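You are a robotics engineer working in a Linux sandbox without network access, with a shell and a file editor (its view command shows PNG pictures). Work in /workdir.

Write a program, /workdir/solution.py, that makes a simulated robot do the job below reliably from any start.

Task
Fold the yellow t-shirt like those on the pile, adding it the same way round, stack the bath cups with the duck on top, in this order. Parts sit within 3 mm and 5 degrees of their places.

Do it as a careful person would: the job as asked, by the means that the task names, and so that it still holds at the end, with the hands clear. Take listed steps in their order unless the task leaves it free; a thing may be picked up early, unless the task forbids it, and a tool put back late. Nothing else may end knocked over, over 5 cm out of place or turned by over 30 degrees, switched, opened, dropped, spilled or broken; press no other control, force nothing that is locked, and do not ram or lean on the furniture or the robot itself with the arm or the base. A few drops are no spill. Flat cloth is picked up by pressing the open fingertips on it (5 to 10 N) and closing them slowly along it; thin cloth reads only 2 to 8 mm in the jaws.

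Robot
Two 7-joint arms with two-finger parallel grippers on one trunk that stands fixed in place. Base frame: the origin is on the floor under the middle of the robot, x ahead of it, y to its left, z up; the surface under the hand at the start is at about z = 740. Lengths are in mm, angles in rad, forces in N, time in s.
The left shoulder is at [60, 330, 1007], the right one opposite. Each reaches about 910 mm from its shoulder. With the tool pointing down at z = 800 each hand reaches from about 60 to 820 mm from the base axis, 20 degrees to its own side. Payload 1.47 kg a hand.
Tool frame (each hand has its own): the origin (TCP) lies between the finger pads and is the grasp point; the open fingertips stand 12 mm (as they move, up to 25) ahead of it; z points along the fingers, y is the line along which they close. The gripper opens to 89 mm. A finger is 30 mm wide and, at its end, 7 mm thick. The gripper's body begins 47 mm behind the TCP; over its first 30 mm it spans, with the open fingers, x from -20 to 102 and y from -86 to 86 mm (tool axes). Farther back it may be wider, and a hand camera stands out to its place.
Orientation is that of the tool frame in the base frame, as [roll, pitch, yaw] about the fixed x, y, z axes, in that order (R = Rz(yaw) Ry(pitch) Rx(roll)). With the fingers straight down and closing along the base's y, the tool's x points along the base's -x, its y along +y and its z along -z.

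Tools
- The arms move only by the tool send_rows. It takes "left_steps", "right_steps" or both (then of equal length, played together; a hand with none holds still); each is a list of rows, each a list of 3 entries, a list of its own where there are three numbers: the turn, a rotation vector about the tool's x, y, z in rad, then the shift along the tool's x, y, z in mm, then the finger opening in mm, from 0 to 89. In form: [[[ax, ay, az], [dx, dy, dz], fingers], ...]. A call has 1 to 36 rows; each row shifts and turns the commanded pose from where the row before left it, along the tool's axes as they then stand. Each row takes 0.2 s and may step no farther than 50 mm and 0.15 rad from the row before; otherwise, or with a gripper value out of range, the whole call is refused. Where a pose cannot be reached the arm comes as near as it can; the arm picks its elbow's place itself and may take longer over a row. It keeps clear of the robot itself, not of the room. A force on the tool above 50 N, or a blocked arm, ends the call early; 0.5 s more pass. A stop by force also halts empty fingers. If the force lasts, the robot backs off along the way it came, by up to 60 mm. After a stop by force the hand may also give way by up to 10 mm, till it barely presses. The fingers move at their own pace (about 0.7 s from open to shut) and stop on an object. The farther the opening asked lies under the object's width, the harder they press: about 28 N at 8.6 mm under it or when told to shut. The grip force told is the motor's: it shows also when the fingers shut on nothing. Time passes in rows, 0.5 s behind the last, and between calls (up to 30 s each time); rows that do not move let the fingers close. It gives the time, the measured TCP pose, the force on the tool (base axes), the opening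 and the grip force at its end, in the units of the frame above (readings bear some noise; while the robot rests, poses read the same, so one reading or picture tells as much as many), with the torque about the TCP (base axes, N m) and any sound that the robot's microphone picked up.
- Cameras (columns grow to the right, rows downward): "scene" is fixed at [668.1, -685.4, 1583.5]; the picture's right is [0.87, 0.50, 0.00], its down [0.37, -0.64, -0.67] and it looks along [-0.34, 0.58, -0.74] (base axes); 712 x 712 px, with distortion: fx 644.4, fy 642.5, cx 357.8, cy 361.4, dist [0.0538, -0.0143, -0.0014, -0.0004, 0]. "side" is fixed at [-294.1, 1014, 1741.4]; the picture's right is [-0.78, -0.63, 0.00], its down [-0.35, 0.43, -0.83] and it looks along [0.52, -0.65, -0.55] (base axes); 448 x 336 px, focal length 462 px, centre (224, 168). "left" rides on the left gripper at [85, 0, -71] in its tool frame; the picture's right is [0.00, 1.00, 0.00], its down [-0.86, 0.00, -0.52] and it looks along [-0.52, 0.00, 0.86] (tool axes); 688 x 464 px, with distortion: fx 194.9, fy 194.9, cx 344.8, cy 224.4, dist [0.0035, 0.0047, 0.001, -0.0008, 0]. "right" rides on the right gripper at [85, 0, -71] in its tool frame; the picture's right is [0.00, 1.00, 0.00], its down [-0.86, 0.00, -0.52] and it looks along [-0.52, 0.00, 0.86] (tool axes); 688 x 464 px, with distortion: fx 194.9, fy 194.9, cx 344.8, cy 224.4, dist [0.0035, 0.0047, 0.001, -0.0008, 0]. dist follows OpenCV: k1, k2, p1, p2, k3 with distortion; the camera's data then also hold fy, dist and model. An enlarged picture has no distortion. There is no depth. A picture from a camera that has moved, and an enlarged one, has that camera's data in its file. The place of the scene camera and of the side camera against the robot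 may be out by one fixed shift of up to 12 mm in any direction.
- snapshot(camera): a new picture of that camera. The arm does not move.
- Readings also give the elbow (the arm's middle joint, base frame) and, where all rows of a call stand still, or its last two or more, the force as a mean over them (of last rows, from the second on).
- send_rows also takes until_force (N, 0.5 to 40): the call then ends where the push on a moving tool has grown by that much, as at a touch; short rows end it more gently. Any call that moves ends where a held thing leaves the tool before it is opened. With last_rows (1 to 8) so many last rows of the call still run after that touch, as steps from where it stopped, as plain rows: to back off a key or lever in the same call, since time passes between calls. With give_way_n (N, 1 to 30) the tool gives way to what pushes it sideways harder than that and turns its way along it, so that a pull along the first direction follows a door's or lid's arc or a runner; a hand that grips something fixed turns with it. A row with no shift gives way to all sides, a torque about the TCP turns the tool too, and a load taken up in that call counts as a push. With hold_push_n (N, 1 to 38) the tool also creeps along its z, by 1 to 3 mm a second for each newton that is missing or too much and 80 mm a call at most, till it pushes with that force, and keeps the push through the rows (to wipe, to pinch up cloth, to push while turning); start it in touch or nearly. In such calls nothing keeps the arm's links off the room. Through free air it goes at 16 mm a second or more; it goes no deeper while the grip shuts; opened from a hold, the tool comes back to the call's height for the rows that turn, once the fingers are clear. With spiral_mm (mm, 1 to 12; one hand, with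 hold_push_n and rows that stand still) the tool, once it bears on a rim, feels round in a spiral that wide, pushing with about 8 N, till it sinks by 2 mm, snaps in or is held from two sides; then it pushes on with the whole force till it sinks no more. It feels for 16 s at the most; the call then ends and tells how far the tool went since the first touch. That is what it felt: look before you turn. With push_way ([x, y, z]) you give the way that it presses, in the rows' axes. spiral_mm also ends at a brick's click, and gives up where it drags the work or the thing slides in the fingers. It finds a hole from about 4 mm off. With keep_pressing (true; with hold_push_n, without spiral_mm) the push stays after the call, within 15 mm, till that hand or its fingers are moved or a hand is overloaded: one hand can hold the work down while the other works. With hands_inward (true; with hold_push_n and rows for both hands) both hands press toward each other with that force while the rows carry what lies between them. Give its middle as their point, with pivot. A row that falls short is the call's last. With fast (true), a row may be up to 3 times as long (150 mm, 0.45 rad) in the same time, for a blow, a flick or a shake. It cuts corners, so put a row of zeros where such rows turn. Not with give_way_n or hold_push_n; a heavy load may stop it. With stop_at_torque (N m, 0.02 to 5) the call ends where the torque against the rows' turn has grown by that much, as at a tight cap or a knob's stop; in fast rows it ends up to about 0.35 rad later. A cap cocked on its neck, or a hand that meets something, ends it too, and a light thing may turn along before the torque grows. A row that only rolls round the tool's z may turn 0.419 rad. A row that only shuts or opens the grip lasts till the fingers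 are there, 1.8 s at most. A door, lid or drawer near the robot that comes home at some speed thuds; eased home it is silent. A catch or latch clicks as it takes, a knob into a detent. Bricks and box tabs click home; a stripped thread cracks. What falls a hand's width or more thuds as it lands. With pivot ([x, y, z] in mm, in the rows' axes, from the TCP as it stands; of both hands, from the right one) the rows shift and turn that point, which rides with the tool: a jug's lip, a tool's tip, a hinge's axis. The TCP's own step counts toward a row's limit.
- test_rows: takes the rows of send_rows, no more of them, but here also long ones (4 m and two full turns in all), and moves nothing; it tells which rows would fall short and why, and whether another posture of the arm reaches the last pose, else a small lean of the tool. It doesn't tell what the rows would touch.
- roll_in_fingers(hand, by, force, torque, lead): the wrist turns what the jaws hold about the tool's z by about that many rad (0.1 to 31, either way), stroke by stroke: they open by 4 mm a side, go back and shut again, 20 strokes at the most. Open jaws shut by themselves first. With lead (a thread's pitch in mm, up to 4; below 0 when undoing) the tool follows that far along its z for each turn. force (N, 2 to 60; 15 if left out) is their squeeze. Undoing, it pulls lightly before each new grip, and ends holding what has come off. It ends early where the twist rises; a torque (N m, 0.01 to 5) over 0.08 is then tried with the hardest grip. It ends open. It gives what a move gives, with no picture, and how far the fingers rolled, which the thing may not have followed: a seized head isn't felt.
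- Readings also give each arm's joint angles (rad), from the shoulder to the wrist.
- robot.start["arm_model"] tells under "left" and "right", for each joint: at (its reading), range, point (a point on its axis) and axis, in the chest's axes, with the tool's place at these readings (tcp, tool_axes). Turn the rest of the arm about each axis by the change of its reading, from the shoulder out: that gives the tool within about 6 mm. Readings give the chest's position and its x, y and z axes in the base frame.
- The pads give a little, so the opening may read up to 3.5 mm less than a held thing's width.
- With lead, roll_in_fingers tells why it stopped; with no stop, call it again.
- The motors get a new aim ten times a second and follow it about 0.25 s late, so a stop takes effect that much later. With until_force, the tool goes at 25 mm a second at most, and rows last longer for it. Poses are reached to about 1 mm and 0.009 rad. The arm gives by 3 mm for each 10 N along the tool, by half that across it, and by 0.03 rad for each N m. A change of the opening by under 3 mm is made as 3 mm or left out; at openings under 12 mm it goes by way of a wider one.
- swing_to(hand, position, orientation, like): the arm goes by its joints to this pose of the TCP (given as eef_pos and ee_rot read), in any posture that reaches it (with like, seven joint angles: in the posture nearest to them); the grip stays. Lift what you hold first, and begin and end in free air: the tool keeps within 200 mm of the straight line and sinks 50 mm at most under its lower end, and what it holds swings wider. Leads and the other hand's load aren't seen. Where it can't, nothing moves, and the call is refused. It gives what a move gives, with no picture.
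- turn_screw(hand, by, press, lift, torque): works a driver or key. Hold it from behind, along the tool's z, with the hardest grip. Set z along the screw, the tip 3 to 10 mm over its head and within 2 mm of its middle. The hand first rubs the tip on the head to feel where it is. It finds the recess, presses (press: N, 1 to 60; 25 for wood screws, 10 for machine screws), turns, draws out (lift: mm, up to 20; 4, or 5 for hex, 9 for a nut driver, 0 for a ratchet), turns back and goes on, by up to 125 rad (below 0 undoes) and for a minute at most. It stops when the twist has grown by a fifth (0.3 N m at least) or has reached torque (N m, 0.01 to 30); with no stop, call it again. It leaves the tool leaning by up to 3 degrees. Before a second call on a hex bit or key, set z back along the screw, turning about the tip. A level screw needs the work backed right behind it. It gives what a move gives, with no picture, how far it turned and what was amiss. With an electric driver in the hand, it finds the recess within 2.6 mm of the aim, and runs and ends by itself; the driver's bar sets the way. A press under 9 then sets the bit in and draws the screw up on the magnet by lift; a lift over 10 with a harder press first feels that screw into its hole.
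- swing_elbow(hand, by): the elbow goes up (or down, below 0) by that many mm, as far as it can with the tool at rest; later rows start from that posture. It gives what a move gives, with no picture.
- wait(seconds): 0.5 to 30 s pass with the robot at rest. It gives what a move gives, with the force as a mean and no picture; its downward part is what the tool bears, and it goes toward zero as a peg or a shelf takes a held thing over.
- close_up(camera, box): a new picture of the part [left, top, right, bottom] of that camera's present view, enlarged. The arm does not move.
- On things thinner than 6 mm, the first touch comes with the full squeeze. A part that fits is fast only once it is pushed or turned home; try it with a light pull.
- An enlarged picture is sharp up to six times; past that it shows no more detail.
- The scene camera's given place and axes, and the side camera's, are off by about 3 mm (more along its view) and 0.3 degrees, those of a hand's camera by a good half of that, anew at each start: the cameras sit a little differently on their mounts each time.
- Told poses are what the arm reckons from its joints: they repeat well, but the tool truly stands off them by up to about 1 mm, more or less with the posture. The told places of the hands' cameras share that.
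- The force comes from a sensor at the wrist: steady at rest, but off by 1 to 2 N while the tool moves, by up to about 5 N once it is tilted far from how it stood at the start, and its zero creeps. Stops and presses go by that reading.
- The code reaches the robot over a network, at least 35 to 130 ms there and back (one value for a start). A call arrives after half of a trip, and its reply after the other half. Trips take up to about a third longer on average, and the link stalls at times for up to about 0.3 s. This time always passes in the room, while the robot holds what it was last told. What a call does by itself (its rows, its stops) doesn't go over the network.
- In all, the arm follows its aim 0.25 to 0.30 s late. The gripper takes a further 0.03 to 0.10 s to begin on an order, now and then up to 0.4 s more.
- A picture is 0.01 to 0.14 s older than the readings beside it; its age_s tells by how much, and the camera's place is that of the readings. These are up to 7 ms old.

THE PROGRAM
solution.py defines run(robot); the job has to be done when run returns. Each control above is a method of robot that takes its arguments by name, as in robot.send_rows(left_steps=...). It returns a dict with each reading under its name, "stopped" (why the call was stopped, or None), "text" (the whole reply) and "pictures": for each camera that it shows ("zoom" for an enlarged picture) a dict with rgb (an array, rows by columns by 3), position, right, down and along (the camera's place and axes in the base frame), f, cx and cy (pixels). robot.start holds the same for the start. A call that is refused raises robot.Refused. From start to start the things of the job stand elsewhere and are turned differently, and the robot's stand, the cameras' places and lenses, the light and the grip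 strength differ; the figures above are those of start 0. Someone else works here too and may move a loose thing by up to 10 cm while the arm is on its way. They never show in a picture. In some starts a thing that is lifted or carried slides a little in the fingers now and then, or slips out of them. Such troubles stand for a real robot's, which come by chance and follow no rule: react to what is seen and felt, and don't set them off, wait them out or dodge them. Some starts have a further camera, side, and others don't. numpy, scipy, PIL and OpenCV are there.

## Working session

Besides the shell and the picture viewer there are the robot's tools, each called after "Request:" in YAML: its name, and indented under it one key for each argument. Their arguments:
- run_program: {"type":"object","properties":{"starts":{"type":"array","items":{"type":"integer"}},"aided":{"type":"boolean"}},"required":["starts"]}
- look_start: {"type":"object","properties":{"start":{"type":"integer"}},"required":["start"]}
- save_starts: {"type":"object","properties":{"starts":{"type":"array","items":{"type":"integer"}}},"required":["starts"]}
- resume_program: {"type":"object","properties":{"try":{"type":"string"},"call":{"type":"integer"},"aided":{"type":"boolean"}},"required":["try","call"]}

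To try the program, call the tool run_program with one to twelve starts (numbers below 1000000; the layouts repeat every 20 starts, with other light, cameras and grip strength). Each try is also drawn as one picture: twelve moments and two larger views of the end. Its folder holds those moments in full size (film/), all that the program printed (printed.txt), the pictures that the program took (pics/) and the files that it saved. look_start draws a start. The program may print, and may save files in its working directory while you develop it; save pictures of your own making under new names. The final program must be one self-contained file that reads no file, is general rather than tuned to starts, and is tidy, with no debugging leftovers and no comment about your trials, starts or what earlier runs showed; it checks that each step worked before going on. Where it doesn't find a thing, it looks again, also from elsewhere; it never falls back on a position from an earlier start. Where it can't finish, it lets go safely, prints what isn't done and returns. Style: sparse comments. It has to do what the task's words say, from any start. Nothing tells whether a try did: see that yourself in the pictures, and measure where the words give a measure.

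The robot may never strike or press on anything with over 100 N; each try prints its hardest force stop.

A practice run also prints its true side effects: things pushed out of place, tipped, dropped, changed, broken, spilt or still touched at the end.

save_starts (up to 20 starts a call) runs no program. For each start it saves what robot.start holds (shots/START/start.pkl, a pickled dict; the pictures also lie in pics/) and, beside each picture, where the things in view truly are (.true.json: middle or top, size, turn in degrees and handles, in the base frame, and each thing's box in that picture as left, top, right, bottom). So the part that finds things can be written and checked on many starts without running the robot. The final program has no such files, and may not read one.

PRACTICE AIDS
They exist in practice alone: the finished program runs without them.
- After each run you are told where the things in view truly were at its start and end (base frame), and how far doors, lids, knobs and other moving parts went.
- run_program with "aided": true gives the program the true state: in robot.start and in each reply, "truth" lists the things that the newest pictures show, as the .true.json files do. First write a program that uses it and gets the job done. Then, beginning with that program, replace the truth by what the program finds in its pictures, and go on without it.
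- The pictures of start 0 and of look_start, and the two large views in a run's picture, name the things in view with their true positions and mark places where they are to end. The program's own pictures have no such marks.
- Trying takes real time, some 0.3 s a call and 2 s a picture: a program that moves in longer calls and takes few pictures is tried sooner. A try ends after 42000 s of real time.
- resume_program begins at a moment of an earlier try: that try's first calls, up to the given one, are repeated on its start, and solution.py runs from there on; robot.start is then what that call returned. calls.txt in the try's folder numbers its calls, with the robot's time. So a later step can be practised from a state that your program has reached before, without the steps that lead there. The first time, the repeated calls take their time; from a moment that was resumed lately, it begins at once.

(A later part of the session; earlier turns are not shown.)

```bash
cd /workdir && cat src/base.py src/arms.py src/main.py src/e.py src/f.py src/dbg.py src/drop.py
```

```text
import math
from contextlib import suppress

import cv2
import numpy as np
from scipy import ndimage
from scipy.spatial.transform import Rotation

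HANDS = ("left", "right")
TABLE = 740.0
TIP = 25.0
SHOULDER = {"left": np.array([60.0, 330.0]), "right": np.array([60.0, -330.0])}
UP = np.array([0.0, 0.0, 1.0])


class Trouble(Exception):
    """A step did not work."""


def unit(v):
    v = np.asarray(v, float)
    return v / max(np.linalg.norm(v), 1e-9)


def at(xy, z):
    return np.array([xy[0], xy[1], z], float)


def heading(a):
    return np.array([math.cos(a), math.sin(a)])


def bearing(v):
    return math.atan2(v[1], v[0])


def wrap(a, period=2 * math.pi):
    return (a + period / 2) % period - period / 2


def turn(v):
    return Rotation.from_rotvec(v).as_matrix()


def rotvec(R):
    return Rotation.from_matrix(R).as_rotvec()


def frame(yaw, lean):
    """Fingers down and turned by yaw, then leaning toward the vector lean by its length."""
    return turn([lean[1], -lean[0], 0]) @ turn(UP * yaw) @ np.diag([-1.0, 1.0, -1.0])


def pose(point, yaw, lean=(0, 0), gap=None):
    """Fingertip point, yaw, lean and opening as one vector; nan keeps the present value."""
    return np.array([*point, yaw, *lean, gap], float)


class View:
    """A picture with its camera."""

    def __init__(self, pic):
        self.rgb = np.asarray(pic["rgb"])
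        self.origin = np.array(pic["position"], float)
        self.axes = np.array([unit(pic[k]) for k in ("right", "down", "along")])
        self.K = np.array([[pic["f"], 0, pic["cx"]], [0, pic.get("fy", pic["f"]), pic["cy"]], [0, 0, 1.0]])
        self.dist = np.array(pic.get("dist", np.zeros(5)), float)

    def pixels(self, points):
        c = (np.asarray(points, float) - self.origin) @ self.axes.T
        z = np.maximum(c[..., 2], 1e-3)
        x, y = np.clip(c[..., 0] / z, -3, 3), np.clip(c[..., 1] / z, -3, 3)
        k1, k2, p1, p2, k3 = self.dist
        r2 = x * x + y * y
        g = 1 + r2 * (k1 + r2 * (k2 + r2 * k3))
        u = x * g + 2 * p1 * x * y + p2 * (r2 + 2 * x * x)
        v = y * g + p1 * (r2 + 2 * y * y) + 2 * p2 * x * y
        return np.stack([self.K[0, 0] * u + self.K[0, 2], self.K[1, 1] * v + self.K[1, 2]], -1)

    def rays(self, pixels):
        n = cv2.undistortPoints(np.asarray(pixels, float).reshape(-1, 1, 2), self.K, self.dist)[:, 0]
        return np.c_[n, np.ones(len(n))] @ self.axes

    def on_level(self, pixels, z):
        d = self.rays(pixels)
        return self.origin + d * ((z - self.origin[2]) / d[:, 2:])

    def sample(self, points, image=None):
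        uv = self.pixels(points).astype(np.float32)
        return cv2.remap(self.rgb if image is None else image, uv[..., 0], uv[..., 1], cv2.INTER_LINEAR)


KEEP = np.nan


def to(point=(KEEP,) * 3, yaw=KEEP, lean=(KEEP, KEEP), gap=KEEP):
    return pose(point, yaw, lean, gap)


def outward(hand, xy):
    return bearing(np.asarray(xy[:2]) - SHOULDER[hand])


def comfortable(hand, xy):
    """The yaw at the middle of the wrist's range."""
    return outward(hand, xy) + math.pi


def easy_yaw(hand, xy, yaw, period=math.pi):
    middle = comfortable(hand, xy)
    return middle + wrap(yaw - middle, period)


def limited(hand, xy, yaw, most):
    """The yaw, kept that near to the middle of the wrist's range."""
    middle = comfortable(hand, xy)
    return middle + np.clip(yaw - middle, -most, most)


def within_reach(hand, s, way=None):
    """The pose, leaning outward just as far as the arm needs to get there."""
    s = s.copy()
    shoulder = at(SHOULDER[hand], 1007)
    for _ in range(130):
        axis = frame(s[3], s[4:6])[:, 2]
        d = s[:3] - 272 * axis - shoulder
        along = d @ axis
        if math.hypot(along, np.linalg.norm(d - along * axis) - 76) < 637:
            break
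        s[4:6] += 0.01 * (heading(outward(hand, s)) if way is None else way)
    return s


class Arms:
    """Keeps the latest readings and turns poses into rows."""

    def __init__(self, robot):
        self.robot = robot
        self.state = dict(robot.start)
        self.mounts = {h: self.mount(h) for h in HANDS}
        self.jaws = {h: 0.0 if self.state[h + "_grasp_force"] > 5 else min(89.0, self.opening(h)) for h in HANDS}

    def note(self, reply):
        self.state.update(reply)
        return reply

    def rot(self, hand):
        return Rotation.from_euler("xyz", self.state[hand + "_ee_rot"]).as_matrix()

    def tip(self, hand):
        return np.array(self.state[hand + "_eef_pos"], float) + TIP * self.rot(hand)[:, 2]

    def opening(self, hand):
        return float(self.state[hand + "_opening"])

    def pose(self, hand):
        R = self.rot(hand)
        lean = unit(R[:2, 2]) * math.acos(np.clip(-R[2, 2], -1, 1))
        yaw = bearing(-(turn([-lean[1], lean[0], 0]) @ R)[:, 0])
        wrist = self.state[hand + "_joint angles"][6] * (1 if hand == "left" else -1)
        near = outward(hand, self.tip(hand)) + math.pi + wrist
        return pose(self.tip(hand), near + wrap(yaw - near), lean, self.jaws[hand])

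    def rows(self, hand, track):
        p, R = np.array(self.state[hand + "_eef_pos"], float), self.rot(hand)
        rows = []
        for s in track:
            S = frame(s[3], s[4:6])
            q = s[:3] - TIP * S[:, 2]
            rows.append([rotvec(R.T @ S).tolist(), (R.T @ (q - p)).tolist(), float(np.clip(s[6], 0, 89))])
            p, R = q, S
        return rows

    def move(self, *legs, speed=45.0, spin=0.14, **options):
        """Each leg maps hands to poses, and may give its own speed (mm a row) or least number of rows."""
        hands = [h for h in HANDS if any(h in leg for leg in legs)]
        now = {h: self.pose(h) for h in hands}
        tracks = {h: [] for h in hands}
        for leg in legs:
            goal = {h: within_reach(h, np.where(np.isnan(leg[h]), now[h], leg[h])) if h in leg else now[h] for h in hands}
            step = {h: goal[h] - now[h] for h in hands}
            count = leg.get("rows", 1)
            for d in step.values():
                angle = math.hypot(d[3], np.linalg.norm(d[4:6])) + 0.3 * min(abs(d[3]), np.linalg.norm(d[4:6]))
                far = np.linalg.norm(d[:3]) + TIP * np.linalg.norm(d[4:6])
                count = max(count, math.ceil(far / leg.get("speed", speed)), math.ceil(angle / spin))
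            for h in hands:
                tracks[h] += [now[h] + step[h] * (i + 1) / count for i in range(count)]
                now[h] = tracks[h][-1]
        rows = {h + "_steps": self.rows(h, tracks[h]) for h in hands}
        self.jaws.update({h: now[h][6] for h in hands})
        for i in range(0, len(tracks[hands[0]]), 36):
            reply = self.note(self.robot.send_rows(**{k: r[i:i + 36] for k, r in rows.items()}, **options))
            self.arrived = all(np.linalg.norm(self.tip(h) - tracks[h][i:i + 36][-1][:3]) < 8 for h in hands)
            if reply["stopped"] or not self.arrived:
                break
        return reply

    def raised(self, z):
        """A leg that lifts both hands to at least that height, and parts them if they are close."""
        span = (self.tip("left") - self.tip("right"))[:2]
        away = unit(span) * max(0, 190 - np.linalg.norm(span)) / 2
        return {h: to(at(self.tip(h)[:2] + s * away, max(self.tip(h)[2], z))) for h, s in zip(HANDS, (1, -1))}

    def go(self, hand, *poses, **options):
        return self.move(*({hand: p} for p in poses), **options)

    def grip(self, gap, *hands, rows=1, **options):
        self.jaws.update({h: gap for h in hands})
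        steps = {h + "_steps": [[[0, 0, 0], [0, 0, 0], gap]] * rows for h in hands}
        return self.note(self.robot.send_rows(**steps, **options))

    def swing(self, hand, point, yaw, joints):
        """Goes by the joints to a place with the fingers down, if there is a way."""
        with suppress(self.robot.Refused):
            self.note(self.robot.swing_to(hand=hand, position=(point + TIP * UP).tolist(), orientation=[math.pi, 0, yaw], like=list(joints)))

    def mount(self, hand):
        view = View(self.state["pictures"].get(hand) or self.robot.snapshot(camera=hand)["pictures"][hand])
        R = self.rot(hand)
        return view, (view.origin - self.tip(hand)) @ R, view.axes @ R

    def look(self, hand, points=None):
        """A picture from a hand's camera, enlarged to the given points."""
        if points is None:
            return View(self.note(self.robot.snapshot(camera=hand))["pictures"][hand])
        view, origin, axes = self.mounts[hand]
        view.origin, view.axes = self.tip(hand) + self.rot(hand) @ origin, axes @ self.rot(hand).T
        px = np.clip(view.pixels(points), 0, np.array(view.rgb.shape[1::-1]) - 1)
        box = [int(v) for v in (*px.min(0), *px.max(0))]
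        if min(box[2] - box[0], box[3] - box[1]) < 24:
            return self.look(hand)
        return View(self.note(self.robot.close_up(camera=hand, box=box))["pictures"]["zoom"])


def square(middle, half, z):
    return np.array([at(np.add(middle, np.multiply(half, (i, j))), z) for i in (-1, 1) for j in (-1, 1)])


def stand_clear(arms):
    arms.move(arms.raised(1040))
    arms.move({"left": to((360, 260, 1060), lean=(0, 0)), "right": to(REST["right"], lean=(0, 0))})


def run(robot):
    arms = Arms(robot)
    worker = folder = Folder(arms)
    undone = "the shirt is not folded on the pile and the cups are not stacked"
    try:
        folder.fold()
        arms.go("right", to(REST["right"], math.pi))
        worker, undone = Stacker(arms, folder.pile), "the cups and the duck are not all stacked"
        worker.build()
    except (Trouble, robot.Refused) as trouble:
        print("Not done: %s: %s" % (undone, trouble))
        worker.let_go()
    stand_clear(arms)


ROUNDS, MISSES = 16, 3
spy(Hands, "pinch")
spy(Spreader, "lay_out")
spy(Spreader, "drape")


def outline_at(cloth, F, vs=(50, 110, 170, 230, 290, 325)):
    e = F.local(cloth.edge)
    return [[round(x) for x in (e[abs(e[:, 1] - v) < 4, 0].min(), e[abs(e[:, 1] - v) < 4, 0].max())] for v in vs if (abs(e[:, 1] - v) < 4).any()]


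_survey = Hands.survey
def survey(self):
    c = _survey(self)
    tell_shirt(self.arms)
    t = shirt_truth(self.arms)
    if t and getattr(self, "lie", None):
        angle = self.lie.p[2]
        F = Frame(np.array(t["neck"][:2]) - 15 * heading(angle), heading(angle))
        trace("outline", outline_at(c, F), F.local(np.array(t["own_corners"])))
    return c
Hands.survey = survey


_on_pile = Folder.on_pile
def on_pile(self):
    c = _on_pile(self)
    t = shirt_truth(self.arms)
    if t:
        P = self.pile.frame
        trace("truth pile", P.local(np.array(t["own_corners"])), [int(c[2]) for c in t["own_corners"]], "neck", P.local(np.array(t["neck"])), t["neck"][2], "top", t["top_z"])
    return c
Folder.on_pile = on_pile


import time
np.set_printoptions(precision=1, suppress=True, linewidth=200)
T0 = time.time()


def log(*a):
    with open("log.txt", "a") as f:
        print(*a, file=f)


def tell(A, tag="", hands=HANDS):
    s = A.state
    out = f"[{time.time()-T0:.0f}|{s['t']:.1f}] {tag}"
    for h in hands:
        p = A.pose(h)
        out += f" {h[0].upper()}{p[:3].round().astype(int)} y{p[3]:.2f} l{np.linalg.norm(p[4:6]):.2f} o{A.opening(h):.1f} f{np.array(s[h + '_wrist_force'])}"
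    out += f" e{int(s['right_elbow'][1])}"
    if s.get("stopped"):
        text = str(s["stopped"])
        out += " touch" if "as much as was asked;" in text else " STOP " + text[:260]
    log(out)


def joints(A):
    log("   q", *[np.round(A.state[h + "_joint angles"], 2).tolist() for h in HANDS])


def shirt_truth(A):
    for t in A.state.get("truth", []):
        if t["name"].startswith("yellow"):
            return t


def tell_shirt(A):
    t = shirt_truth(A)
    if t:
        log("   shirt", np.array(t["own_corners"]).astype(int).tolist(), "neck", t["neck"], "open", t["lies_open"], "top", t["top_z"])


def note_all():
    plain = Arms.note
    def note(self, reply):
        r = plain(self, reply)
        odd = [f"{k}: {v}" for k, v in reply.items() if "short" in k or "sound" in k or "heard" in k]
        if odd:
            log("   !", str(odd)[:300])
        return r
    Arms.note = note
    plain_move = Arms.move
    def move(self, *legs, **o):
        r = plain_move(self, *legs, **o)
        if not self.arrived and not o.get("until_force"):
            tell(self, "NOT ARRIVED")
            joints(self)
            log("     ", [l for l in r["text"].split("\n") if not l.startswith(("left_", "right_", "chest", "t:"))])
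        return r
    Arms.move = move


note_all()


def short(x):
    if isinstance(x, dict):
        return {k: short(v) for k, v in x.items()}
    if isinstance(x, (list, tuple)):
        return [short(v) for v in x]
    if isinstance(x, np.ndarray):
        return [short(v) for v in x.tolist()]
    if isinstance(x, (float, np.floating)):
        return round(float(x), 2) if abs(x) < 10 else int(round(x))
    return x


def trace(*a):
    log("  #", *short(a))


def spy(cls, *names):
    for name in names:
        def wrapped(self, *a, _f=getattr(cls, name), _n=name, **k):
            try:
                return _f(self, *a, **k)
            finally:
                tell(self.arms, _n)
        setattr(cls, name, wrapped)


ROUNDS = MISSES = 0
def truth_of(A, toy):
    for t in A.state.get("truth", []):
        if toy.name.split()[0] in t["name"] and ("cup" in t["name"] or "duck" in t["name"]):
            return t


def run(robot):
    import json
    A = Arms(robot)
    rng = np.random.default_rng(int(A.state["pictures"]["scene"]["rgb"].sum()))
    folder = Folder(A)
    folder.find_pile()
    A.go("right", to(REST["right"], math.pi))
    S = Stacker(A, folder.pile)
    for cup in CUPS[1:int(rng.integers(1, 4))]:
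        S.add(cup)
        S.level += 1
    records = []
    for k, toy in enumerate(CUPS[S.level:] + [DUCK]):
        try:
            S.survey(toy, 0)
            S.pick(toy, at(S.places[toy], TABLE), 0)
            yaw = comfortable("left", S.tower) - 0.5 + rng.uniform(-1.5, 1.5)
            hover = S.tower + 64 * heading(yaw)
            z = TABLE + 30 * (S.level + k) + 31
            way = unit(hover - A.tip("left")[:2])
            S.travel(to(at(hover - 100 * way, max(z, S.top() + 26)), yaw, rng.uniform(-0.2, 0.2) * heading(yaw)))
            A.go("left", to(at(hover - rng.uniform(45, 90) * way, A.tip("left")[2])), to(at(hover, A.tip("left")[2]), gap=2 * toy.radius + 12))
            S.taken_from = None
            A.grip(89, "left", rows=4)
            S.travel(np.r_[LOOKOUTS[1][:6], 89])
            A.look("left")
            t = truth_of(A, toy)
            log("DROP", toy.name, z - TABLE, hover.round(), t and {k: t[k] for k in ("centre", "tilt", "yaw") if k in t})
            if t and t["centre"][2] > 700:
                xy = np.array(t["centre"][:2])
                for luck in (0, 14):
                    s = S.grasp(toy, at(xy, TABLE), None, luck)
                    S.travel(s + np.r_[0, 0, 65, np.zeros(4)])
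                    v = A.look("left", np.vstack([circle(toy.radius + 25, z) + at(xy, TABLE) for z in (-5, 2 * toy.radius + 3)]))
                    records.append((toy.name, truth_of(A, toy) or t, v.rgb, v.origin, v.axes, v.K, S.cast))
        except Trouble as e:
            log("trouble", toy.name, e)
            S.let_go()
    import pickle
    pickle.dump(records, open("drops.pkl", "wb"))
```

```bash
cd /workdir && cat src/see.py
```

```text
class Plan:
    """A picture spread on a level, with x along the columns and y along the rows."""

    def __init__(self, view, low, high, z, step):
        self.low, self.step = np.array(low, float), step
        xs, ys = np.arange(low[0], high[0], step), np.arange(low[1], high[1], step)
        self.grid = np.stack(np.broadcast_arrays(xs[None], ys[:, None], z), -1)
        rgb = cv2.GaussianBlur(view.sample(self.grid).astype(np.float32), (0, 0), 0.6)
        self.r, self.g, self.b = np.moveaxis(rgb, -1, 0)

    def yellow(self):
        warm, blue = (self.g > 0.68 * self.r) & (self.g < 1.05 * self.r) & (self.g > 25), self.b / (self.g + 1e-3)
        sure = warm & (blue < 0.54)
        return warm & (blue < 1.32 * np.median(blue[sure])) if sure.any() else sure

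    def pink(self):
        return (self.r * self.b > 1.03 * self.g ** 2) & (self.r > 1.2 * self.g) & (self.r < 1.8 * self.g)

    def blue(self):
        return (self.b > 1.15 * self.r) & (self.b > 40)

    def points(self, mask):
        return self.grid[mask][:, :2]

    def outline(self, mask):
        lines, _ = cv2.findContours(mask.astype(np.uint8), cv2.RETR_EXTERNAL, cv2.CHAIN_APPROX_NONE)
        return self.low + self.step * max(lines, key=len)[:, 0].astype(float)

    def patch(self, colour):
        core = largest(ndimage.binary_opening(colour, iterations=2))
        return ndimage.binary_dilation(core, iterations=4, mask=colour)

    def hull(self, mask):
        filled = np.zeros(mask.shape, np.uint8)
        if mask.any():
            cv2.fillConvexPoly(filled, cv2.convexHull(cv2.findNonZero(mask.astype(np.uint8))), 1)
        return filled > 0


def largest(mask):
    labels, count = ndimage.label(mask)
    if not count:
        return mask
    return labels == 1 + np.argmax(np.bincount(labels.ravel())[1:])


class Frame:
    """Garment axes: u across, v from the collar to the hem."""

    def __init__(self, origin, v):
        self.origin, self.v = np.array(origin, float), unit(v)
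        self.u = np.array([self.v[1], -self.v[0]])

    def __call__(self, u, v):
        return self.origin + np.multiply.outer(u, self.u) + np.multiply.outer(v, self.v)

    def local(self, points):
        return (np.asarray(points)[..., :2] - self.origin) @ np.array([self.u, self.v]).T


HALF = np.array([(0, 15), (39, 0), (50, 14), (106, 40), (204, 98), (161, 161), (126, 146), (120, 341)], float)
PATTERN = np.vstack([HALF, HALF[:0:-1] * (-1, 1)])
CORNERS = {"hem": (HALF[7], unit((1, 1))), "sleeve": (HALF[4], unit((1, -0.15)))}
CENTRE = 180.0
FOLDED = np.array([163.0, 178.0])
PILE_TOP = TABLE + 60


def beyond(polygon, normal, offset):
    """The part of a polygon that lies past a line."""
    d = polygon @ normal - offset
    out = []
    for i in range(len(d)):
        if (d[i - 1] > 0) != (d[i] > 0):
            out.append(polygon[i] + (polygon[i - 1] - polygon[i]) * d[i] / (d[i] - d[i - 1]))
        if d[i] > 0:
            out.append(polygon[i])
    return np.array(out).reshape(-1, 2)


def mirrored(points, normal, offset):
    return points - 2 * np.multiply.outer(points @ normal - offset, normal)


class Lie:
    """The pattern placed on the table and folded once: centre, turn, and the fold's bearing and distance."""

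    def __init__(self, p):
        self.p = np.array(p, float)
        self.frame = Frame(self.p[:2] - CENTRE * heading(p[2]), heading(p[2]))
        self.normal = heading(p[3])
        self.offset = self.p[:2] @ self.normal + p[4]
        self.flat = p[4] > 500

    def parts(self):
        whole = self.frame(*PATTERN.T)
        flap = mirrored(beyond(whole, self.normal, self.offset), self.normal, self.offset)
        return beyond(whole, -self.normal, -self.offset), flap


class Cloth:
    """The yellow shirt as seen from above."""

    def __init__(self, view, z=TABLE + 6, region=((270, -742), (800, -90))):
        plan = self.plan = Plan(view, *region, z, 2.0)
        cloth, blue, blueness = plan.patch(plan.yellow()), plan.blue(), plan.b * plan.g / (plan.r + 1) ** 2
        mat = np.median(blueness[blue]) if blue.any() else 1.7
        self.motif = ndimage.binary_opening(blue & (blueness > 1.25 * mat)) & plan.hull(cloth)
        self.mask = ndimage.binary_fill_holes(largest(cloth | ndimage.binary_dilation(self.motif, iterations=2)))
        self.motif &= self.mask
        self.area = self.mask.sum() * 4.0
        if self.area < 4000:
            raise Trouble("the yellow shirt is not in view")
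        self.edge = self.plan.outline(self.mask)
        self.middle = self.plan.points(self.mask).mean(0)
        self.shows_print = self.motif.sum() * 4.0 > 300

    def fullness(self, points, radius=30):
        """How much of a disc round each point is cloth."""
        k = int(radius / self.plan.step)
        disc = cv2.getStructuringElement(cv2.MORPH_ELLIPSE, (2 * k + 1,) * 2).astype(np.float32)
        share = cv2.filter2D(self.mask.astype(np.float32), -1, disc / disc.sum(), borderType=cv2.BORDER_CONSTANT)
        at_px = np.rint((np.atleast_2d(points) - self.plan.low) / self.plan.step).astype(int)
        return share[at_px[:, 1], at_px[:, 0]]

    def inward(self, point, radius=35):
        inside = self.plan.points(self.mask)
        return unit(inside[np.linalg.norm(inside - point, axis=1) < radius].mean(0) - point)

    def extreme(self, way, near=None, radius=40):
        edge = self.edge if near is None else self.edge[np.linalg.norm(self.edge - near, axis=1) < radius]
        if not len(edge):
            return None
        reach = edge @ way
        rim = edge[reach > reach.max() - 2.5]
        return rim[np.argmin(np.linalg.norm(rim - np.median(rim, 0), axis=1))]

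    def match(self, lie):
        drawn = np.zeros(self.mask.shape, np.uint8)
        for part in lie.parts():
            if len(part) > 2:
                cv2.fillPoly(drawn, [np.rint((part - self.plan.low) / self.plan.step * 8).astype(np.int32)], 1, shift=3)
        common = np.count_nonzero(drawn & self.mask)
        return common / (np.count_nonzero(drawn) + self.area / 4 - common)

    def polish(self, p, free):
        p, best = np.array(p, float), self.match(Lie(p))
        moves = np.diag([1, 1, 0.006, 0.006, 1])[:free]
        if free == 5:
            moves = np.vstack([moves, [*heading(p[3]), 0, 0, -1]])
        for size in (12, 6, 3, 1.5):
            for _ in range(8):
                before = best
                for move in np.vstack([moves, -moves]) * size:
                    score = self.match(Lie(p + move))
                    if score > best:
                        p, best = p + move, score
                if best == before:
                    break
        return best, Lie(p)

    def flat_fit(self):
        tries = [[*self.middle, a, 0, 999] for a in np.arange(0, 2 * math.pi, 0.15)]
        return self.polish(max(tries, key=lambda p: self.match(Lie(p))), 3)

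    def folded_fit(self):
        """Tries each long straight edge as the fold."""
        hull = cv2.approxPolyDP(cv2.convexHull(self.edge.astype(np.float32)), 6, True)[:, 0].astype(float)
        sides = sorted(zip(hull, np.roll(hull, 1, 0)), key=lambda s: -np.linalg.norm(s[0] - s[1]))[:5]
        step, half = 8.0, 30
        inside, tries = self.plan.points(self.mask), []
        for a, b in sides:
            normal = unit([b[1] - a[1], a[0] - b[0]])
            normal *= np.sign(normal @ (a - self.middle))
            both = np.vstack([inside, mirrored(inside, normal, a @ normal)])
            low = both.min(0) - 15 * step
            cells = np.rint((both - low) / step).astype(int)
            field = np.zeros(np.maximum(cells.max(0)[::-1] + 16, 2 * half + 2), np.float32)
            field[cells[:, 1], cells[:, 0]] = 1
            for angle in np.arange(0, 2 * math.pi, 0.1):
                stamp = np.zeros((2 * half + 1,) * 2, np.float32)
                shape = Lie([0, 0, angle, 0, 999]).frame(*PATTERN.T)
                cv2.fillPoly(stamp, [np.rint((shape / step + half) * 8).astype(np.int32)], 1, shift=3)
                centre = low + step * (np.array(cv2.minMaxLoc(cv2.matchTemplate(field, stamp, cv2.TM_CCORR))[3]) + half)
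                if (a - centre) @ normal < 0:
                    centre, angle = mirrored(centre, normal, a @ normal), bearing(mirrored(heading(angle), normal, 0))
                tries.append([*centre, angle, bearing(normal), (a - centre) @ normal])
        chosen = []
        for p in sorted(tries, key=lambda p: -self.match(Lie(p))):
            if len(chosen) < 6 and all(abs(wrap(p[2] - q[2])) + abs(wrap(p[3] - q[3])) > 0.35 for q in chosen):
                chosen.append(p)
        return max((self.polish(p, 5) for p in chosen), key=lambda fit: fit[0])

    def fit(self):
        """How well and how the pattern lies; None for a shirt that is bunched up."""
        if self.area < 52000:
            return 0, None
        flat, folded = self.flat_fit(), self.folded_fit()
        if self.area > 70000 and flat[0] > 0.8:
            return flat
        return folded if folded[0] > 0.87 else (0, None)

    def corner(self, lie, name, side):
        """Where to pinch that corner and how far it is from the pattern's; None if it does not lie free."""
        uv, way = (a * (side, 1) for a in CORNERS[name])
        guess, axes = lie.frame(*uv), np.array([lie.frame.u, lie.frame.v])
        past = guess @ lie.normal - lie.offset
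        if past > 30:
            guess, axes = mirrored(guess, lie.normal, lie.offset), mirrored(axes, lie.normal, 0)
        other = lie.parts()[0 if past > 0 else 1].astype(np.float32)
        if abs(past) > 35 and len(other) > 2 and cv2.pointPolygonTest(other, tuple(guess - 12 * way @ axes), False) > 0:
            return None
        found = self.extreme(way @ axes, guess, 70 if lie.flat else 45)
        if found is None or self.fullness(found)[0] > (0.5 if lie.flat else 0.43):
            return None
        return found - 15 * way @ axes, np.linalg.norm(found - guess)


class Box:
    """The tightest rectangle round an outline, with its v axis near a given bearing."""

    def __init__(self, edge, rough, trim):
        def spans(a):
            return np.percentile(Frame((0, 0), heading(a)).local(edge), (trim, 100 - trim), axis=0)

        self.angle = min(rough + np.arange(-0.5, 0.5, 0.01), key=lambda a: np.ptp(spans(a), axis=0).prod())
        self.middle = Frame((0, 0), heading(self.angle))(*spans(self.angle).mean(0))
        self.size = np.ptp(spans(self.angle), axis=0)
        self.frame = Frame(self.middle, heading(self.angle))

    def bulge(self, edge):
        """How far either side of the outline stands out from the line between its ends."""
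        u, v = self.frame.local(edge).T
        sides = np.array([(-u[near].min(), u[near].max()) for near in abs(v - np.arange(v.min() + 36, v.max() - 14, 4)[:, None]) < 3])
        return (sides - np.linspace(sides[:2].mean(0), sides[-2:].mean(0), len(sides))).max()


class Pile(Box):
    """The top shirt of the pile, with v from its collar to its fold."""

    def __init__(self, view):
        plan = Plan(view, (290, -420), (860, 160), PILE_TOP, 1.5)
        mask = plan.hull(plan.patch(plan.pink()))
        motif = largest(plan.blue() & ndimage.binary_erosion(mask, iterations=3))
        if not 0.7 < mask.sum() * 2.25 / FOLDED.prod() < 1.1 or motif.sum() < 100:
            raise Trouble("the pile is not in view")
        super().__init__(plan.outline(mask), bearing(plan.points(motif).mean(0) - plan.points(mask).mean(0)), 3)
        self.motif = self.frame.local(plan.points(motif).mean(0))

    def gap(self, points):
        """How far points lie outside the pile."""
        return np.linalg.norm(np.maximum(abs(self.frame.local(points)) - FOLDED / 2 - 6, 0), axis=-1)

    def solid(self):
        """Points round the pile as it is with one more shirt on it."""
        rim = np.array([(u, v) for u in np.linspace(-1, 1, 9) for v in np.linspace(-1, 1, 9) if max(abs(u), abs(v)) == 1])
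        return np.vstack([np.c_[self.frame(*(rim * (FOLDED / 2 + wider)).T), np.full(len(rim), z)]
                          for wider, z in ((12, TABLE + 10), (12, TABLE + 45), (10, PILE_TOP + 15), (0, PILE_TOP + 35))])
```

```bash
cd /workdir && cat src/shirt.py
```

```text
MAT = np.array([525.0, -435.0])
REST = {"left": (360, -60, 950), "right": (570, -435, 1080)}
ASIDE = (380, 210, 980)
SIDE_FOLD = 74.0
SIDE_HOLD = 243.0
RIGHT_POSTURE = [-1.24, 0.76, 1.7, 1.39, -0.78, 1.79, 0.3]
LAID = math.radians(105)


class Spoilt(Trouble):
    """The shirt does not lie as the next fold needs it."""


class Hands:
    """Ways to look at cloth, pinch it and carry it."""

    def __init__(self, arms):
        self.arms = arms
        self.pile = None
        self.postures = {"right": RIGHT_POSTURE}

    def withdraw(self):
        A = self.arms
        A.move(A.raised(880), {"left": to(REST["left"], comfortable("left", REST["left"]), (0, 0), 40),
                    "right": to(REST["right"], math.pi, (0, 0), 89)})
        for hand in HANDS:
            joints = A.state[hand + "_joint angles"]
            drift = np.subtract(joints, self.postures.setdefault(hand, joints))
            if abs(drift[[0, 2]]).max() > 0.6 or abs(drift[1]) > 0.3:
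                trace("drift", hand, drift)
                self.take_posture(hand)

    def take_posture(self, hand):
        """Swings an arm to its place of rest, with its elbow away from the other arm."""
        yaw = 0 if hand == "right" else outward(hand, REST[hand])
        self.arms.swing(hand, REST[hand], yaw, self.postures[hand])

    def survey(self):
        self.withdraw()
        return Cloth(self.arms.look("right", square(MAT, (240, 300), TABLE)))

    def inspect(self, xy, half, z):
        """A picture from straight above a place."""
        self.arms.go("right", to(at(np.add(xy, (-60, 0)), z + 250), math.pi, (0, 0), 89))
        return self.arms.look("right", square(xy, half, z))

    def over_pile(self):
        A = self.arms
        A.move(A.raised(920))
        A.go("left", to(ASIDE, comfortable("left", ASIDE), (0, 0)))
        return self.inspect(self.pile.middle, 190, PILE_TOP)

    def find_pile(self):
        if self.pile is None:
            self.take_posture("right")
        self.withdraw()
        for place in (None, (600, -150), (520, -40)):
            try:
                if place:
                    self.arms.move({"left": to(ASIDE), "right": to(at(place, 1120))})
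                self.pile = Pile(self.arms.look("right"))
                self.pile = Pile(self.over_pile())
                return self.arms.go("right", to(REST["right"]))
            except Trouble:
                continue
        raise Trouble("the pile was not found")

    def free_y(self, x0, x1, margin):
        """How far to the left a hand may go between two x, clear of the pile."""
        y = -215.0
        while self.pile.gap(np.array([(x, y) for x in np.linspace(x0, x1, 12)])).min() < margin:
            y -= 5
        return y

    def left_reaches(self, xy):
        return np.linalg.norm(xy - SHOULDER["left"]) < 835 and self.pile.gap(xy) > 40 and xy[0] > 305

    def both_reach(self, left, right):
        span = left - right
        apart = np.linalg.norm(span) > 170 and abs(wrap(bearing(span) - 2.25)) < 2.1
        return apart and self.left_reaches(left) and right[0] > 304 and self.pile.gap(right) > 40

    def aim(self, hand, xy, yaw, gap=30):
        """The pose in which that hand pinches at xy, as near to that yaw as its reach allows."""
        for most in (2.4 if hand == "right" else 1.4, 0.8, 0.6, 0.4, 0.2):
            s = to(at(xy, TABLE + 20), limited(hand, xy, yaw, most), (0, 0), gap)
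            if not within_reach(hand, s)[4:6].any():
                break
            s = within_reach(hand, s, -heading(s[3]))
            if most < 1 and np.linalg.norm(s[4:6]) < 0.6:
                break
        shift = heading(s[3]) * min(9, 30 * np.linalg.norm(s[4:6]))
        return within_reach(hand, s - np.r_[shift, np.zeros(5)], -heading(s[3])) - np.r_[0, 0, 20, np.zeros(4)]

    def pinch(self, aims, force=4.5):
        A = self.arms
        lifted = lambda dz: {h: p + np.r_[0, 0, dz, np.zeros(4)] for h, p in aims.items()}
        A.move(lifted(115), lifted(30))
        if not A.arrived:
            raise Trouble("a hand does not get to the cloth")
        for hand, p in aims.items():
            for _ in range(2):
                A.go(hand, lifted(-8)[hand], until_force=force)
                if A.tip(hand)[2] < p[2] + 14:
                    break
        A.grip(0, *aims)
        self.check_hold(*aims)

    def check_hold(self, *hands):
        if any(self.arms.opening(h) < 0.9 for h in hands):
            raise Trouble("the cloth is not in the fingers")

    def carry(self, *legs, **options):
        A = self.arms
        reply = A.move(*legs, **options)
        self.check_hold(*(h for h in HANDS if h in legs[0]))
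        if "until_force" not in options and (reply["stopped"] or not A.arrived):
            raise Trouble("the cloth could not be carried: %s" % (reply["stopped"] or "out of reach"))

    def let_go(self):
        """Lowers whatever is still held to the mat and opens both hands."""
        A = self.arms
        held = [h for h in HANDS if A.jaws[h] < 1 and A.opening(h) > 0.9]
        if len(held) == 2 and min(A.tip(h)[2] for h in held) > 830:
            A.grip(30, "left")
            held = ["right"]
        if len(held) == 1 and A.tip(held[0])[2] > 830:
            hand, other = held[0], HANDS[held == ["left"]]
            xy, z = (500, -480) if hand == "right" else (450, -330), max(A.tip(hand)[2], 1000)
            A.grip(30, other)
            A.go(other, to(REST["left"] if other == "left" else (560, -640, 1080), lean=(0, 0)))
            A.go(hand, to(at(A.tip(hand), z)), to(at(xy, z), lean=(0, 0)), to(at(xy, 800)))
        if any(A.jaws[h] < 24 for h in HANDS):
            A.grip(30, *HANDS)


class Spreader(Hands):
    """Works a bunched shirt open, from corner to corner, till it lies flat and face down."""

    def __init__(self, arms):
        super().__init__(arms)
        self.random = np.random.default_rng(1)
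        self.twist = {}

    def drape(self, xy, across, height=0):
        """Hangs the shirt from one place and draws it out along the mat."""
        aim = self.aim("right", xy, easy_yaw("right", xy, bearing(across) - math.pi / 2), 38)
        self.pinch({"right": aim + np.r_[0, 0, height, np.zeros(4)]})
        start = np.array([440, min(-255, self.free_y(400, 480, 75))])
        self.carry({"right": to(at(self.arms.tip("right"), 900 + 3 * height))}, {"right": to(at(start + (20, -60), 1190), math.pi, (0, 0))},
                   {"right": to(at(start, 1165))}, {"right": to(at(start + (55, -425), 765))})

    def far_end(self):
        A = self.arms
        out = heading(outward("left", (400, -230)))
        A.go("left", to((400, -230, 920), comfortable("left", (400, -230)), 0.5 * out, 40))
        cloth = Cloth(A.look("left", square((470, -370), (170, 190), TABLE)), TABLE + 10)
        held = A.tip("right")[:2]
        end = cloth.extreme(unit(cloth.edge[np.argmax(np.linalg.norm(cloth.edge - held, axis=1))] - held))
        return end + 15 * cloth.inward(end), np.linalg.norm(end - held)

    def funnel(self, xy, across, least):
        """Works from any place on the shirt to two far corners, and lays it down between them."""
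        A = self.arms
        for _ in range(3):
            self.drape(xy, across)
            xy, length = self.far_end()
            trace("far end", xy, length)
            if length > least and self.left_reaches(xy):
                self.pinch({"left": self.aim("left", xy, comfortable("left", xy), 38)})
                return self.lay_out()
            A.grip(30, "right")
            A.move({"left": to(REST["left"], lean=(0, 0)), "right": to(A.tip("right") + 100 * UP)})
            across, least = xy - A.tip("right")[:2], 325
            if length < 150:
                return None

    def taut(self, left, angle, w, zl, zr):
        """A leg with the hands w apart, each turned along with the line between them."""
        right = left - heading(angle) * math.sqrt(w * w - (zr - zl) ** 2)
        return {"left": to(at(left, zl), limited("left", left, angle + self.twist["left"], 0.45), (0, 0)),
                "right": to(at(right, zr), limited("right", right, angle + self.twist["right"], 2.4), (0, 0))}

    def lay_out(self, by_side=False):
        """Hangs the shirt between the hands, then draws it over the table's edge and down on the mat."""
        A = self.arms
        left, right = A.tip("left")[:2], A.tip("right")[:2]
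        angle, apart = 1.95 + wrap(bearing(left - right) - 1.95), np.linalg.norm(left - right)
        self.twist = {h: A.pose(h)[3] - angle for h in HANDS}
        slack = SIDE_HOLD - 8 if by_side else min(310, apart - 8)
        legs = [{h: to(at(A.tip(h), 850)) for h in HANDS}]
        for t in (0.33, 0.67, 1):
            a, width = angle + t * (math.pi / 2 - angle), apart + t * (slack - apart)
            middle = (1 - t) * (left + right) / 2 + t * np.array([395, -240 - slack / 2])
            legs.append(self.taut(middle + heading(a) * width / 2, a, width, 850 + 300 * t, 850 + 300 * t))
        self.carry(*legs)
        w = SIDE_HOLD
        if not by_side:
            self.carry({"right": to((395, -680, 1150))}, until_force=2.5)
            w = 0.965 * np.linalg.norm(A.tip("left") - A.tip("right"))
            trace("stretched", w)
        y = self.free_y(480, 585, 58)
        if w > 300:
            start, end, last = np.array([295, y - 55]), np.array([565, y - 10]), 1.72
            path = [(0, 1030, 1030), (0, 965, 965), (0.45, 820, 820), (1, 755, 755)]
        else:
            w = min(w, SIDE_HOLD)
            start, end, last = np.array([275, y - 70]), np.array([580, y]), LAID + 0.335
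            path = [(0, 1100, 1170), (0, 965, 1030), (0.35, 880, 935), (0.8, 778, 800), (1, 751, 750)]
        self.carry(*(self.taut(start + t * (end - start), math.pi / 2 + t * (last - math.pi / 2), w, zl, zr) for t, zl, zr in path))
        A.grip(26, *HANDS)

    def hang(self, left, right, by_side):
        """Where the arms would cross, the right hand first takes its corner out of the way."""
        angle = 2.25 + wrap(bearing(left - right) - 2.25)
        if angle > 2.8:
            self.pinch({"right": self.aim("right", right, angle)})
            radius = min(235, np.linalg.norm(left - right) - 15)
            self.carry(*({"right": to(at(left - radius * heading(a), 815), a)} for a in np.linspace(angle, 2.5, 4)))
            self.pinch({"left": self.aim("left", left, 2.7)})
        else:
            self.pinch({"left": self.aim("left", left, angle + 0.2), "right": self.aim("right", right, angle)})
        self.lay_out(by_side)

    def loose_end(self, cloth, shun):
        """A thin part of the outline, away from the given places."""
        cloth = Cloth(self.inspect(cloth.middle, (200, 240), TABLE), TABLE + 10) if cloth.area < 45000 else cloth
        ends = [cloth.extreme(heading(a)) for a in np.arange(0, 2 * math.pi, 0.2)]
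        ends = np.array([p for p in ends if p[0] > 304 and self.pile.gap(p) > 40] or [cloth.extreme(heading(0))])
        worth = np.linalg.norm(ends - cloth.middle, axis=1) / 900 - cloth.fullness(ends)
        worth -= sum(np.linalg.norm(ends - p, axis=1) < 70 for p in shun)
        end = ends[np.argmax(worth + self.random.uniform(0, 0.05, len(ends)))]
        inward = cloth.inward(end)
        return end + 16 * inward, inward

    def by_pattern(self, cloth, lie):
        """The pairs of known corners to hang the shirt from, best first."""
        hems, sleeves = ({s: cloth.corner(lie, name, s) for s in (1, -1)} for name in CORNERS)
        found = []
        for s in (1, -1):
            if hems[s] and sleeves[s] and 190 < np.linalg.norm(hems[s][0] - sleeves[s][0]) < 290:
                cost = hems[s][1] + sleeves[s][1] / 2 + 20 * s * lie.flat + self.random.uniform(0, 15)
                found.append((cost, hems[s][0], sleeves[s][0], True))
            if sleeves[s] and sleeves[-s]:
                found.append((200 - sleeves[s][0][1] / 10, sleeves[s][0], sleeves[-s][0], False))
        return [f[1:] for f in sorted(found, key=lambda f: f[0]) if self.both_reach(*f[1:3])]

    def by_outline(self, cloth):
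        """The two ends of a shirt laid down between the hands, and the tip that trailed."""
        ends = [cloth.extreme(s * heading(1.72)) for s in (1, -1)]
        back = -Frame(ends[1], ends[0] - ends[1]).u
        tip = cloth.extreme(back)
        pair = [p + 15 * cloth.inward(p) for p in (ends[0], tip)]
        return ends, [(*pair, False)] if (tip - ends[0]) @ back > 110 and self.both_reach(*pair) else []

    def is_flat(self, cloth, score, lie, rounds):
        corners = [cloth.corner(lie, name, s) for name in CORNERS for s in (1, -1)]
        if not (lie.flat and all(corners)) or cloth.shows_print or abs(wrap(lie.p[2] - LAID)) > 0.35:
            return False
        trace("flat?", score, [c[1] for c in corners], cloth.area)
        lenience = min(rounds, 4)
        return (score > 0.925 - 0.005 * lenience and cloth.area > 90500 - 900 * lenience and max(c[1] for c in corners) < 20 + 3 * lenience
                and all(self.both_reach(corners[i][0], corners[i + 2][0]) for i in (0, 1)))

    def spread(self):
        """Returns how the shirt lies, once it is flat and face down within reach of both hands."""
        last, failed, missed, relaid, stuck = None, [], [], 0, 0
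        for _ in range(ROUNDS):
            cloth = self.survey()
            score, lie = cloth.fit()
            if lie and self.is_flat(cloth, score, lie, relaid):
                return lie
            relaid, stuck = (relaid + 1, stuck + 1) if lie and lie.flat else (relaid, 0)
            ends, guessed = self.by_outline(cloth) if last else ([], [])
            pairs = (self.by_pattern(cloth, lie) if lie else []) + (guessed if last == "funnel" or lie else [])
            pairs = [p for p in pairs if sum(np.linalg.norm(np.subtract(p[:2], f[:2])) < 25 for f in failed) < 2]
            trace("spread", score, lie and lie.p, cloth.area, cloth.shows_print, pairs[:1])
            try:
                if pairs and stuck < (5 if cloth.area < 87000 else 8):
                    last = "hang"
                    failed += [] if lie and lie.flat else pairs[:1]
                    self.hang(*pairs[0])
                else:
                    least, last = 325 if last else 368, "funnel"
                    xy, across = self.loose_end(cloth, ends + missed[-3:])
                    missed.append(xy)
                    self.funnel(xy, across, least)
                missed = []
            except Trouble as trouble:
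                trace("trouble", trouble)
                failed += pairs[:1]
                self.let_go()
        raise Trouble("the shirt could not be spread")


class Folder(Spreader):
    """Folds the sides in and the hem up, and turns the shirt over on to the pile."""

    def __init__(self, arms):
        super().__init__(arms)
        self.lie, self.lays, self.half = None, 0, 59

    def take_back(self):
        """Fetches the shirt to the mat if it lies on the pile."""
        for _ in range(4):
            self.withdraw()
            try:
                cloth = self.on_pile()
            except Trouble:
                return
            inside = cloth.plan.points(ndimage.binary_erosion(cloth.mask, iterations=6))
            inside = inside[(abs(self.pile.frame.local(inside)) < FOLDED / 2 - 25).all(1)]
            if not len(inside):
                return
            try:
                self.drape(inside[np.argmax(inside @ (-1, -1))], self.pile.frame.v, PILE_TOP + 12 - TABLE)
            except Trouble as trouble:
                trace("trouble", trouble)
            self.let_go()

    def flatten(self):
        if self.lays:
            self.take_back()
        self.find_pile()
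        self.lie = self.spread()

    def fold_side(self, side):
        A = self.arms
        cloth = self.survey()
        score, lie = cloth.polish(self.lie.p, 3 if self.lie.flat else 5)
        corners = [cloth.corner(lie, name, side) for name in CORNERS]
        trace("side", side, score, lie.p, corners)
        if score < 0.87 or not all(corners) or not self.both_reach(corners[0][0], corners[1][0]):
            raise Spoilt("the shirt is not flat")
        F, places = lie.frame, {h: c[0] for h, c in zip(HANDS, corners)}
        self.pinch({h: self.aim(h, xy, lie.p[2], 28) for h, xy in places.items()})
        inward, legs = -side * F.u, [{} for _ in range(6)]
        edge = F.local(cloth.edge)
        folded = np.clip(edge[abs(edge[:, 1] - 80) < 20, 0].max(), 70, 90)
        trace("folded", folded)
        lines, rise = ((72, 95), 15) if side > 0 else ((80, 59 + folded / 2), 19)
        for (hand, xy), line, least in zip(places.items(), lines, (100, 190)):
            u = side * F.local(xy)[0]
            r = max(15, (u + max(u, least)) / 2 - line)
            for leg, a in zip(legs, np.linspace(0, math.pi, 7)[1:]):
                z = TABLE + 3 + rise * (1 - math.cos(a)) / 2 + min(0.7 * r + 5, 70) * math.sin(a)
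                leg[hand] = to(at(A.tip(hand)[:2] + r * (1 - math.cos(a)) * inward, z), lean=(0, 0))
        self.carry(*legs)
        A.grip(18, *HANDS)
        A.move({h: to(A.tip(h) + at(25 * inward, 6)) for h in HANDS}, speed=20)
        A.move({h: to(A.tip(h) + at(10 * inward, 80)) for h in HANDS})
        self.lie = Lie([*lie.p[:3], bearing(F.u), SIDE_FOLD])

    def pair(self, middle, z, angle, stagger=0, gap=KEEP, wider=0):
        """A leg with the hands side by side across a garment whose v axis has that bearing."""
        u, yaw = heading(angle - math.pi / 2), angle + math.pi / 2
        aside, lean = (self.half + wider) * u + stagger * heading(angle), 0.01 * (59 - self.half)
        return {"left": to(at(middle - aside, z), limited("left", middle, yaw, 2.5), (0.42 + lean) * u, gap),
                "right": to(at(middle + aside, z), limited("right", middle + aside, yaw, 2.5), -(0.2 + lean) * u, gap)}

    def measure(self, z, size, slack):
        """The folded shirt on the mat, from straight above."""
        cloth = Cloth(self.inspect(self.survey().middle, (170, 230), TABLE), z, ((270, -742), (800, -40)))
        box = Box(cloth.edge, self.lie.p[2], 1)
        trace("box", box.middle, math.degrees(box.angle), box.size, cloth.area / box.size.prod(), cloth.shows_print)
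        if (abs(box.size - size) > slack).any() or cloth.area < 0.8 * box.size.prod():
            raise Spoilt("a fold has gone wrong")
        return cloth, box

    def pinch_end(self, cloth, box, inset, gap):
        """Takes the end away from the collar in both hands; returns the point between them and their stagger."""
        edge = box.frame.local(cloth.edge)
        sides = np.percentile(edge[abs(edge[:, 1] - box.size[1] / 2 + 30) < 8, 0], (5, 95))
        self.half = np.clip(np.ptp(sides) / 2 - 21, 48, 59)
        ends = [edge[abs(edge[:, 0] - sides.mean() - s * self.half) < 12, 1].max() for s in (-1, 1)]
        middle, stagger = box.frame(sides.mean(), np.mean(ends) - inset), np.clip((ends[1] - ends[0]) / 2, -9, 9)
        trace("end", sides, self.half, ends, box.size[1] / 2)
        self.arms.move(self.pair(middle, TABLE + 150, box.angle, stagger, gap, 30))
        self.pinch(self.pair(middle, TABLE, box.angle, stagger, gap), 5)
        return middle, stagger

    def halve(self):
        A = self.arms
        cloth, box = self.measure(TABLE + 8, (161, 345), (20, 22))
        angle, length = box.angle, box.size[1]
        F = Frame(box.frame(0, -length / 2), box.frame.v)
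        drag = 100
        while (np.linalg.norm(F(-55, drag + 12) - SHOULDER["left"]) > 815
               and self.pile.gap(F(np.linspace(-85, 85, 9), np.full(9, drag + 205))).min() > 0):
            drag += 5
        hem, stagger = self.pinch_end(cloth, box, 11, 30)
        self.carry(self.pair(hem, TABLE + 50, angle, stagger), self.pair(F(0, length + 10), TABLE + 110, angle, stagger),
                   self.pair(F(0, 267 + drag), TABLE + 155, angle, stagger))
        cloth = Cloth(A.look("left"), TABLE + 8)
        end = F.local(cloth.edge)
        collar = end[:, 1].min()
        aside = np.mean(np.percentile(end[abs(end[:, 1] - collar - 60) < 20, 0], (5, 95)))
        trace("dragged", drag, collar, aside)
        if abs(collar - drag) > 60 or abs(aside) > 30:
            collar, aside = drag, 0
        self.carry(*(self.pair(F(aside, collar + v), TABLE + z, angle, share * stagger)
                     for v, z, share in ((162, 158, 0), (97, 134, -0.5), (44, 102, -1), (4, 60, -1))))
        A.grip(20, *HANDS)
        A.move(self.pair(F(aside, collar - 5), TABLE + 120, angle, -stagger), self.pair(F(aside, collar + 150), TABLE + 150, angle))

    def transfer(self):
        """Lifts the packet by its fold and lays it on the pile from the collar's side."""
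        self.find_pile()
        cloth, box = self.measure(TABLE + 15, (160, 182), (21, 22))
        A, P = self.arms, self.pile.frame
        fold, _ = self.pinch_end(cloth, box, 13, 46)
        self.lays += 1
        legs = [self.pair(fold - v * box.frame.v, TABLE + z, box.angle) for v, z in ((25, 90), (90, 160), (110, 215))]
        angle = wrap(self.pile.angle - math.pi)
        start, end = fold - 110 * box.frame.v, P(0, -105)
        turned = wrap(angle - box.angle)
        legs += [self.pair(start + t * (end - start), 1005, box.angle + t * turned) for t in (0.1, 0.4, 0.7, 1)]
        self.carry(*legs)
        self.carry(*(self.pair(P(0, v), z, angle) for v, z in ((-105, 950), (-50, 927), (16, 870), (50, 816))))
        A.grip(24, *HANDS)
        A.move(self.pair(P(0, 65), 830, angle), self.pair(P(0, 65), 920, angle))

    def on_pile(self):
        return Cloth(self.over_pile(), PILE_TOP + 10, (self.pile.middle - 200, self.pile.middle + 200))

    def check_neat(self, lenience):
        """Compares the shirt on the pile with the one under it."""
        cloth, P = self.on_pile(), self.pile.frame
        if not cloth.shows_print:
            raise Spoilt("the shirt does not lie face up on the pile")
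        edge, box = P.local(cloth.edge), Box(cloth.edge, self.pile.angle, 8)
        low, high = edge.min(0) + FOLDED / 2, edge.max(0) - FOLDED / 2
        out = max((abs(box.frame.local(cloth.edge)) - box.size / 2).max(), box.bulge(cloth.edge))
        motif = P.local(cloth.plan.points(cloth.motif).mean(0)) - self.pile.motif - (P.local(box.middle)[0], low[1] - 5)
        bare = cloth.plan.patch(cloth.plan.pink()).sum() * 4.0
        trace("on pile", low, high, "out", out, "motif", motif, "fill", cloth.area / box.size.prod(), bare, math.degrees(wrap(box.angle - self.pile.angle)))
        if (abs(np.r_[low, high, high - low]).max() > 21 + lenience or out > 12 + lenience or abs(motif).max() > 15 + lenience
                or cloth.area < 0.92 * box.size.prod() or bare > 6000):
            raise Spoilt("the shirt does not lie neatly on the pile")
        return box

    def smooth(self):
        A = self.arms
        box = self.check_neat(12)
        for u, v in ((-25, 58), (25, 58), (25, 12), (-25, 12), (-25, -35), (25, -35)):
            xy = box.frame(u, v)
            yaw = easy_yaw("right", xy, box.angle)
            A.go("right", to(at(xy, PILE_TOP + 65), yaw, (0, 0), 50), to(at(xy, PILE_TOP + 35)))
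            A.go("right", to(at(xy, PILE_TOP - 5)), until_force=8)
            A.go("right", to(at(xy, PILE_TOP + 65)))
        self.check_neat(min(3, self.lays - 1))

    def fold(self):
        steps = [self.flatten, lambda: self.fold_side(1), lambda: self.fold_side(-1), self.halve, self.transfer, self.smooth]
        done, misses, missed = 0, 0, None
        while done < len(steps):
            try:
                steps[done]()
                done += 1
            except Trouble as trouble:
                trace("step", done, trouble)
                misses += 1
                if done == 0 or misses > MISSES:
                    raise
                self.let_go()
                done, missed = (0, None) if isinstance(trouble, Spoilt) or missed == done else (done, done)
```

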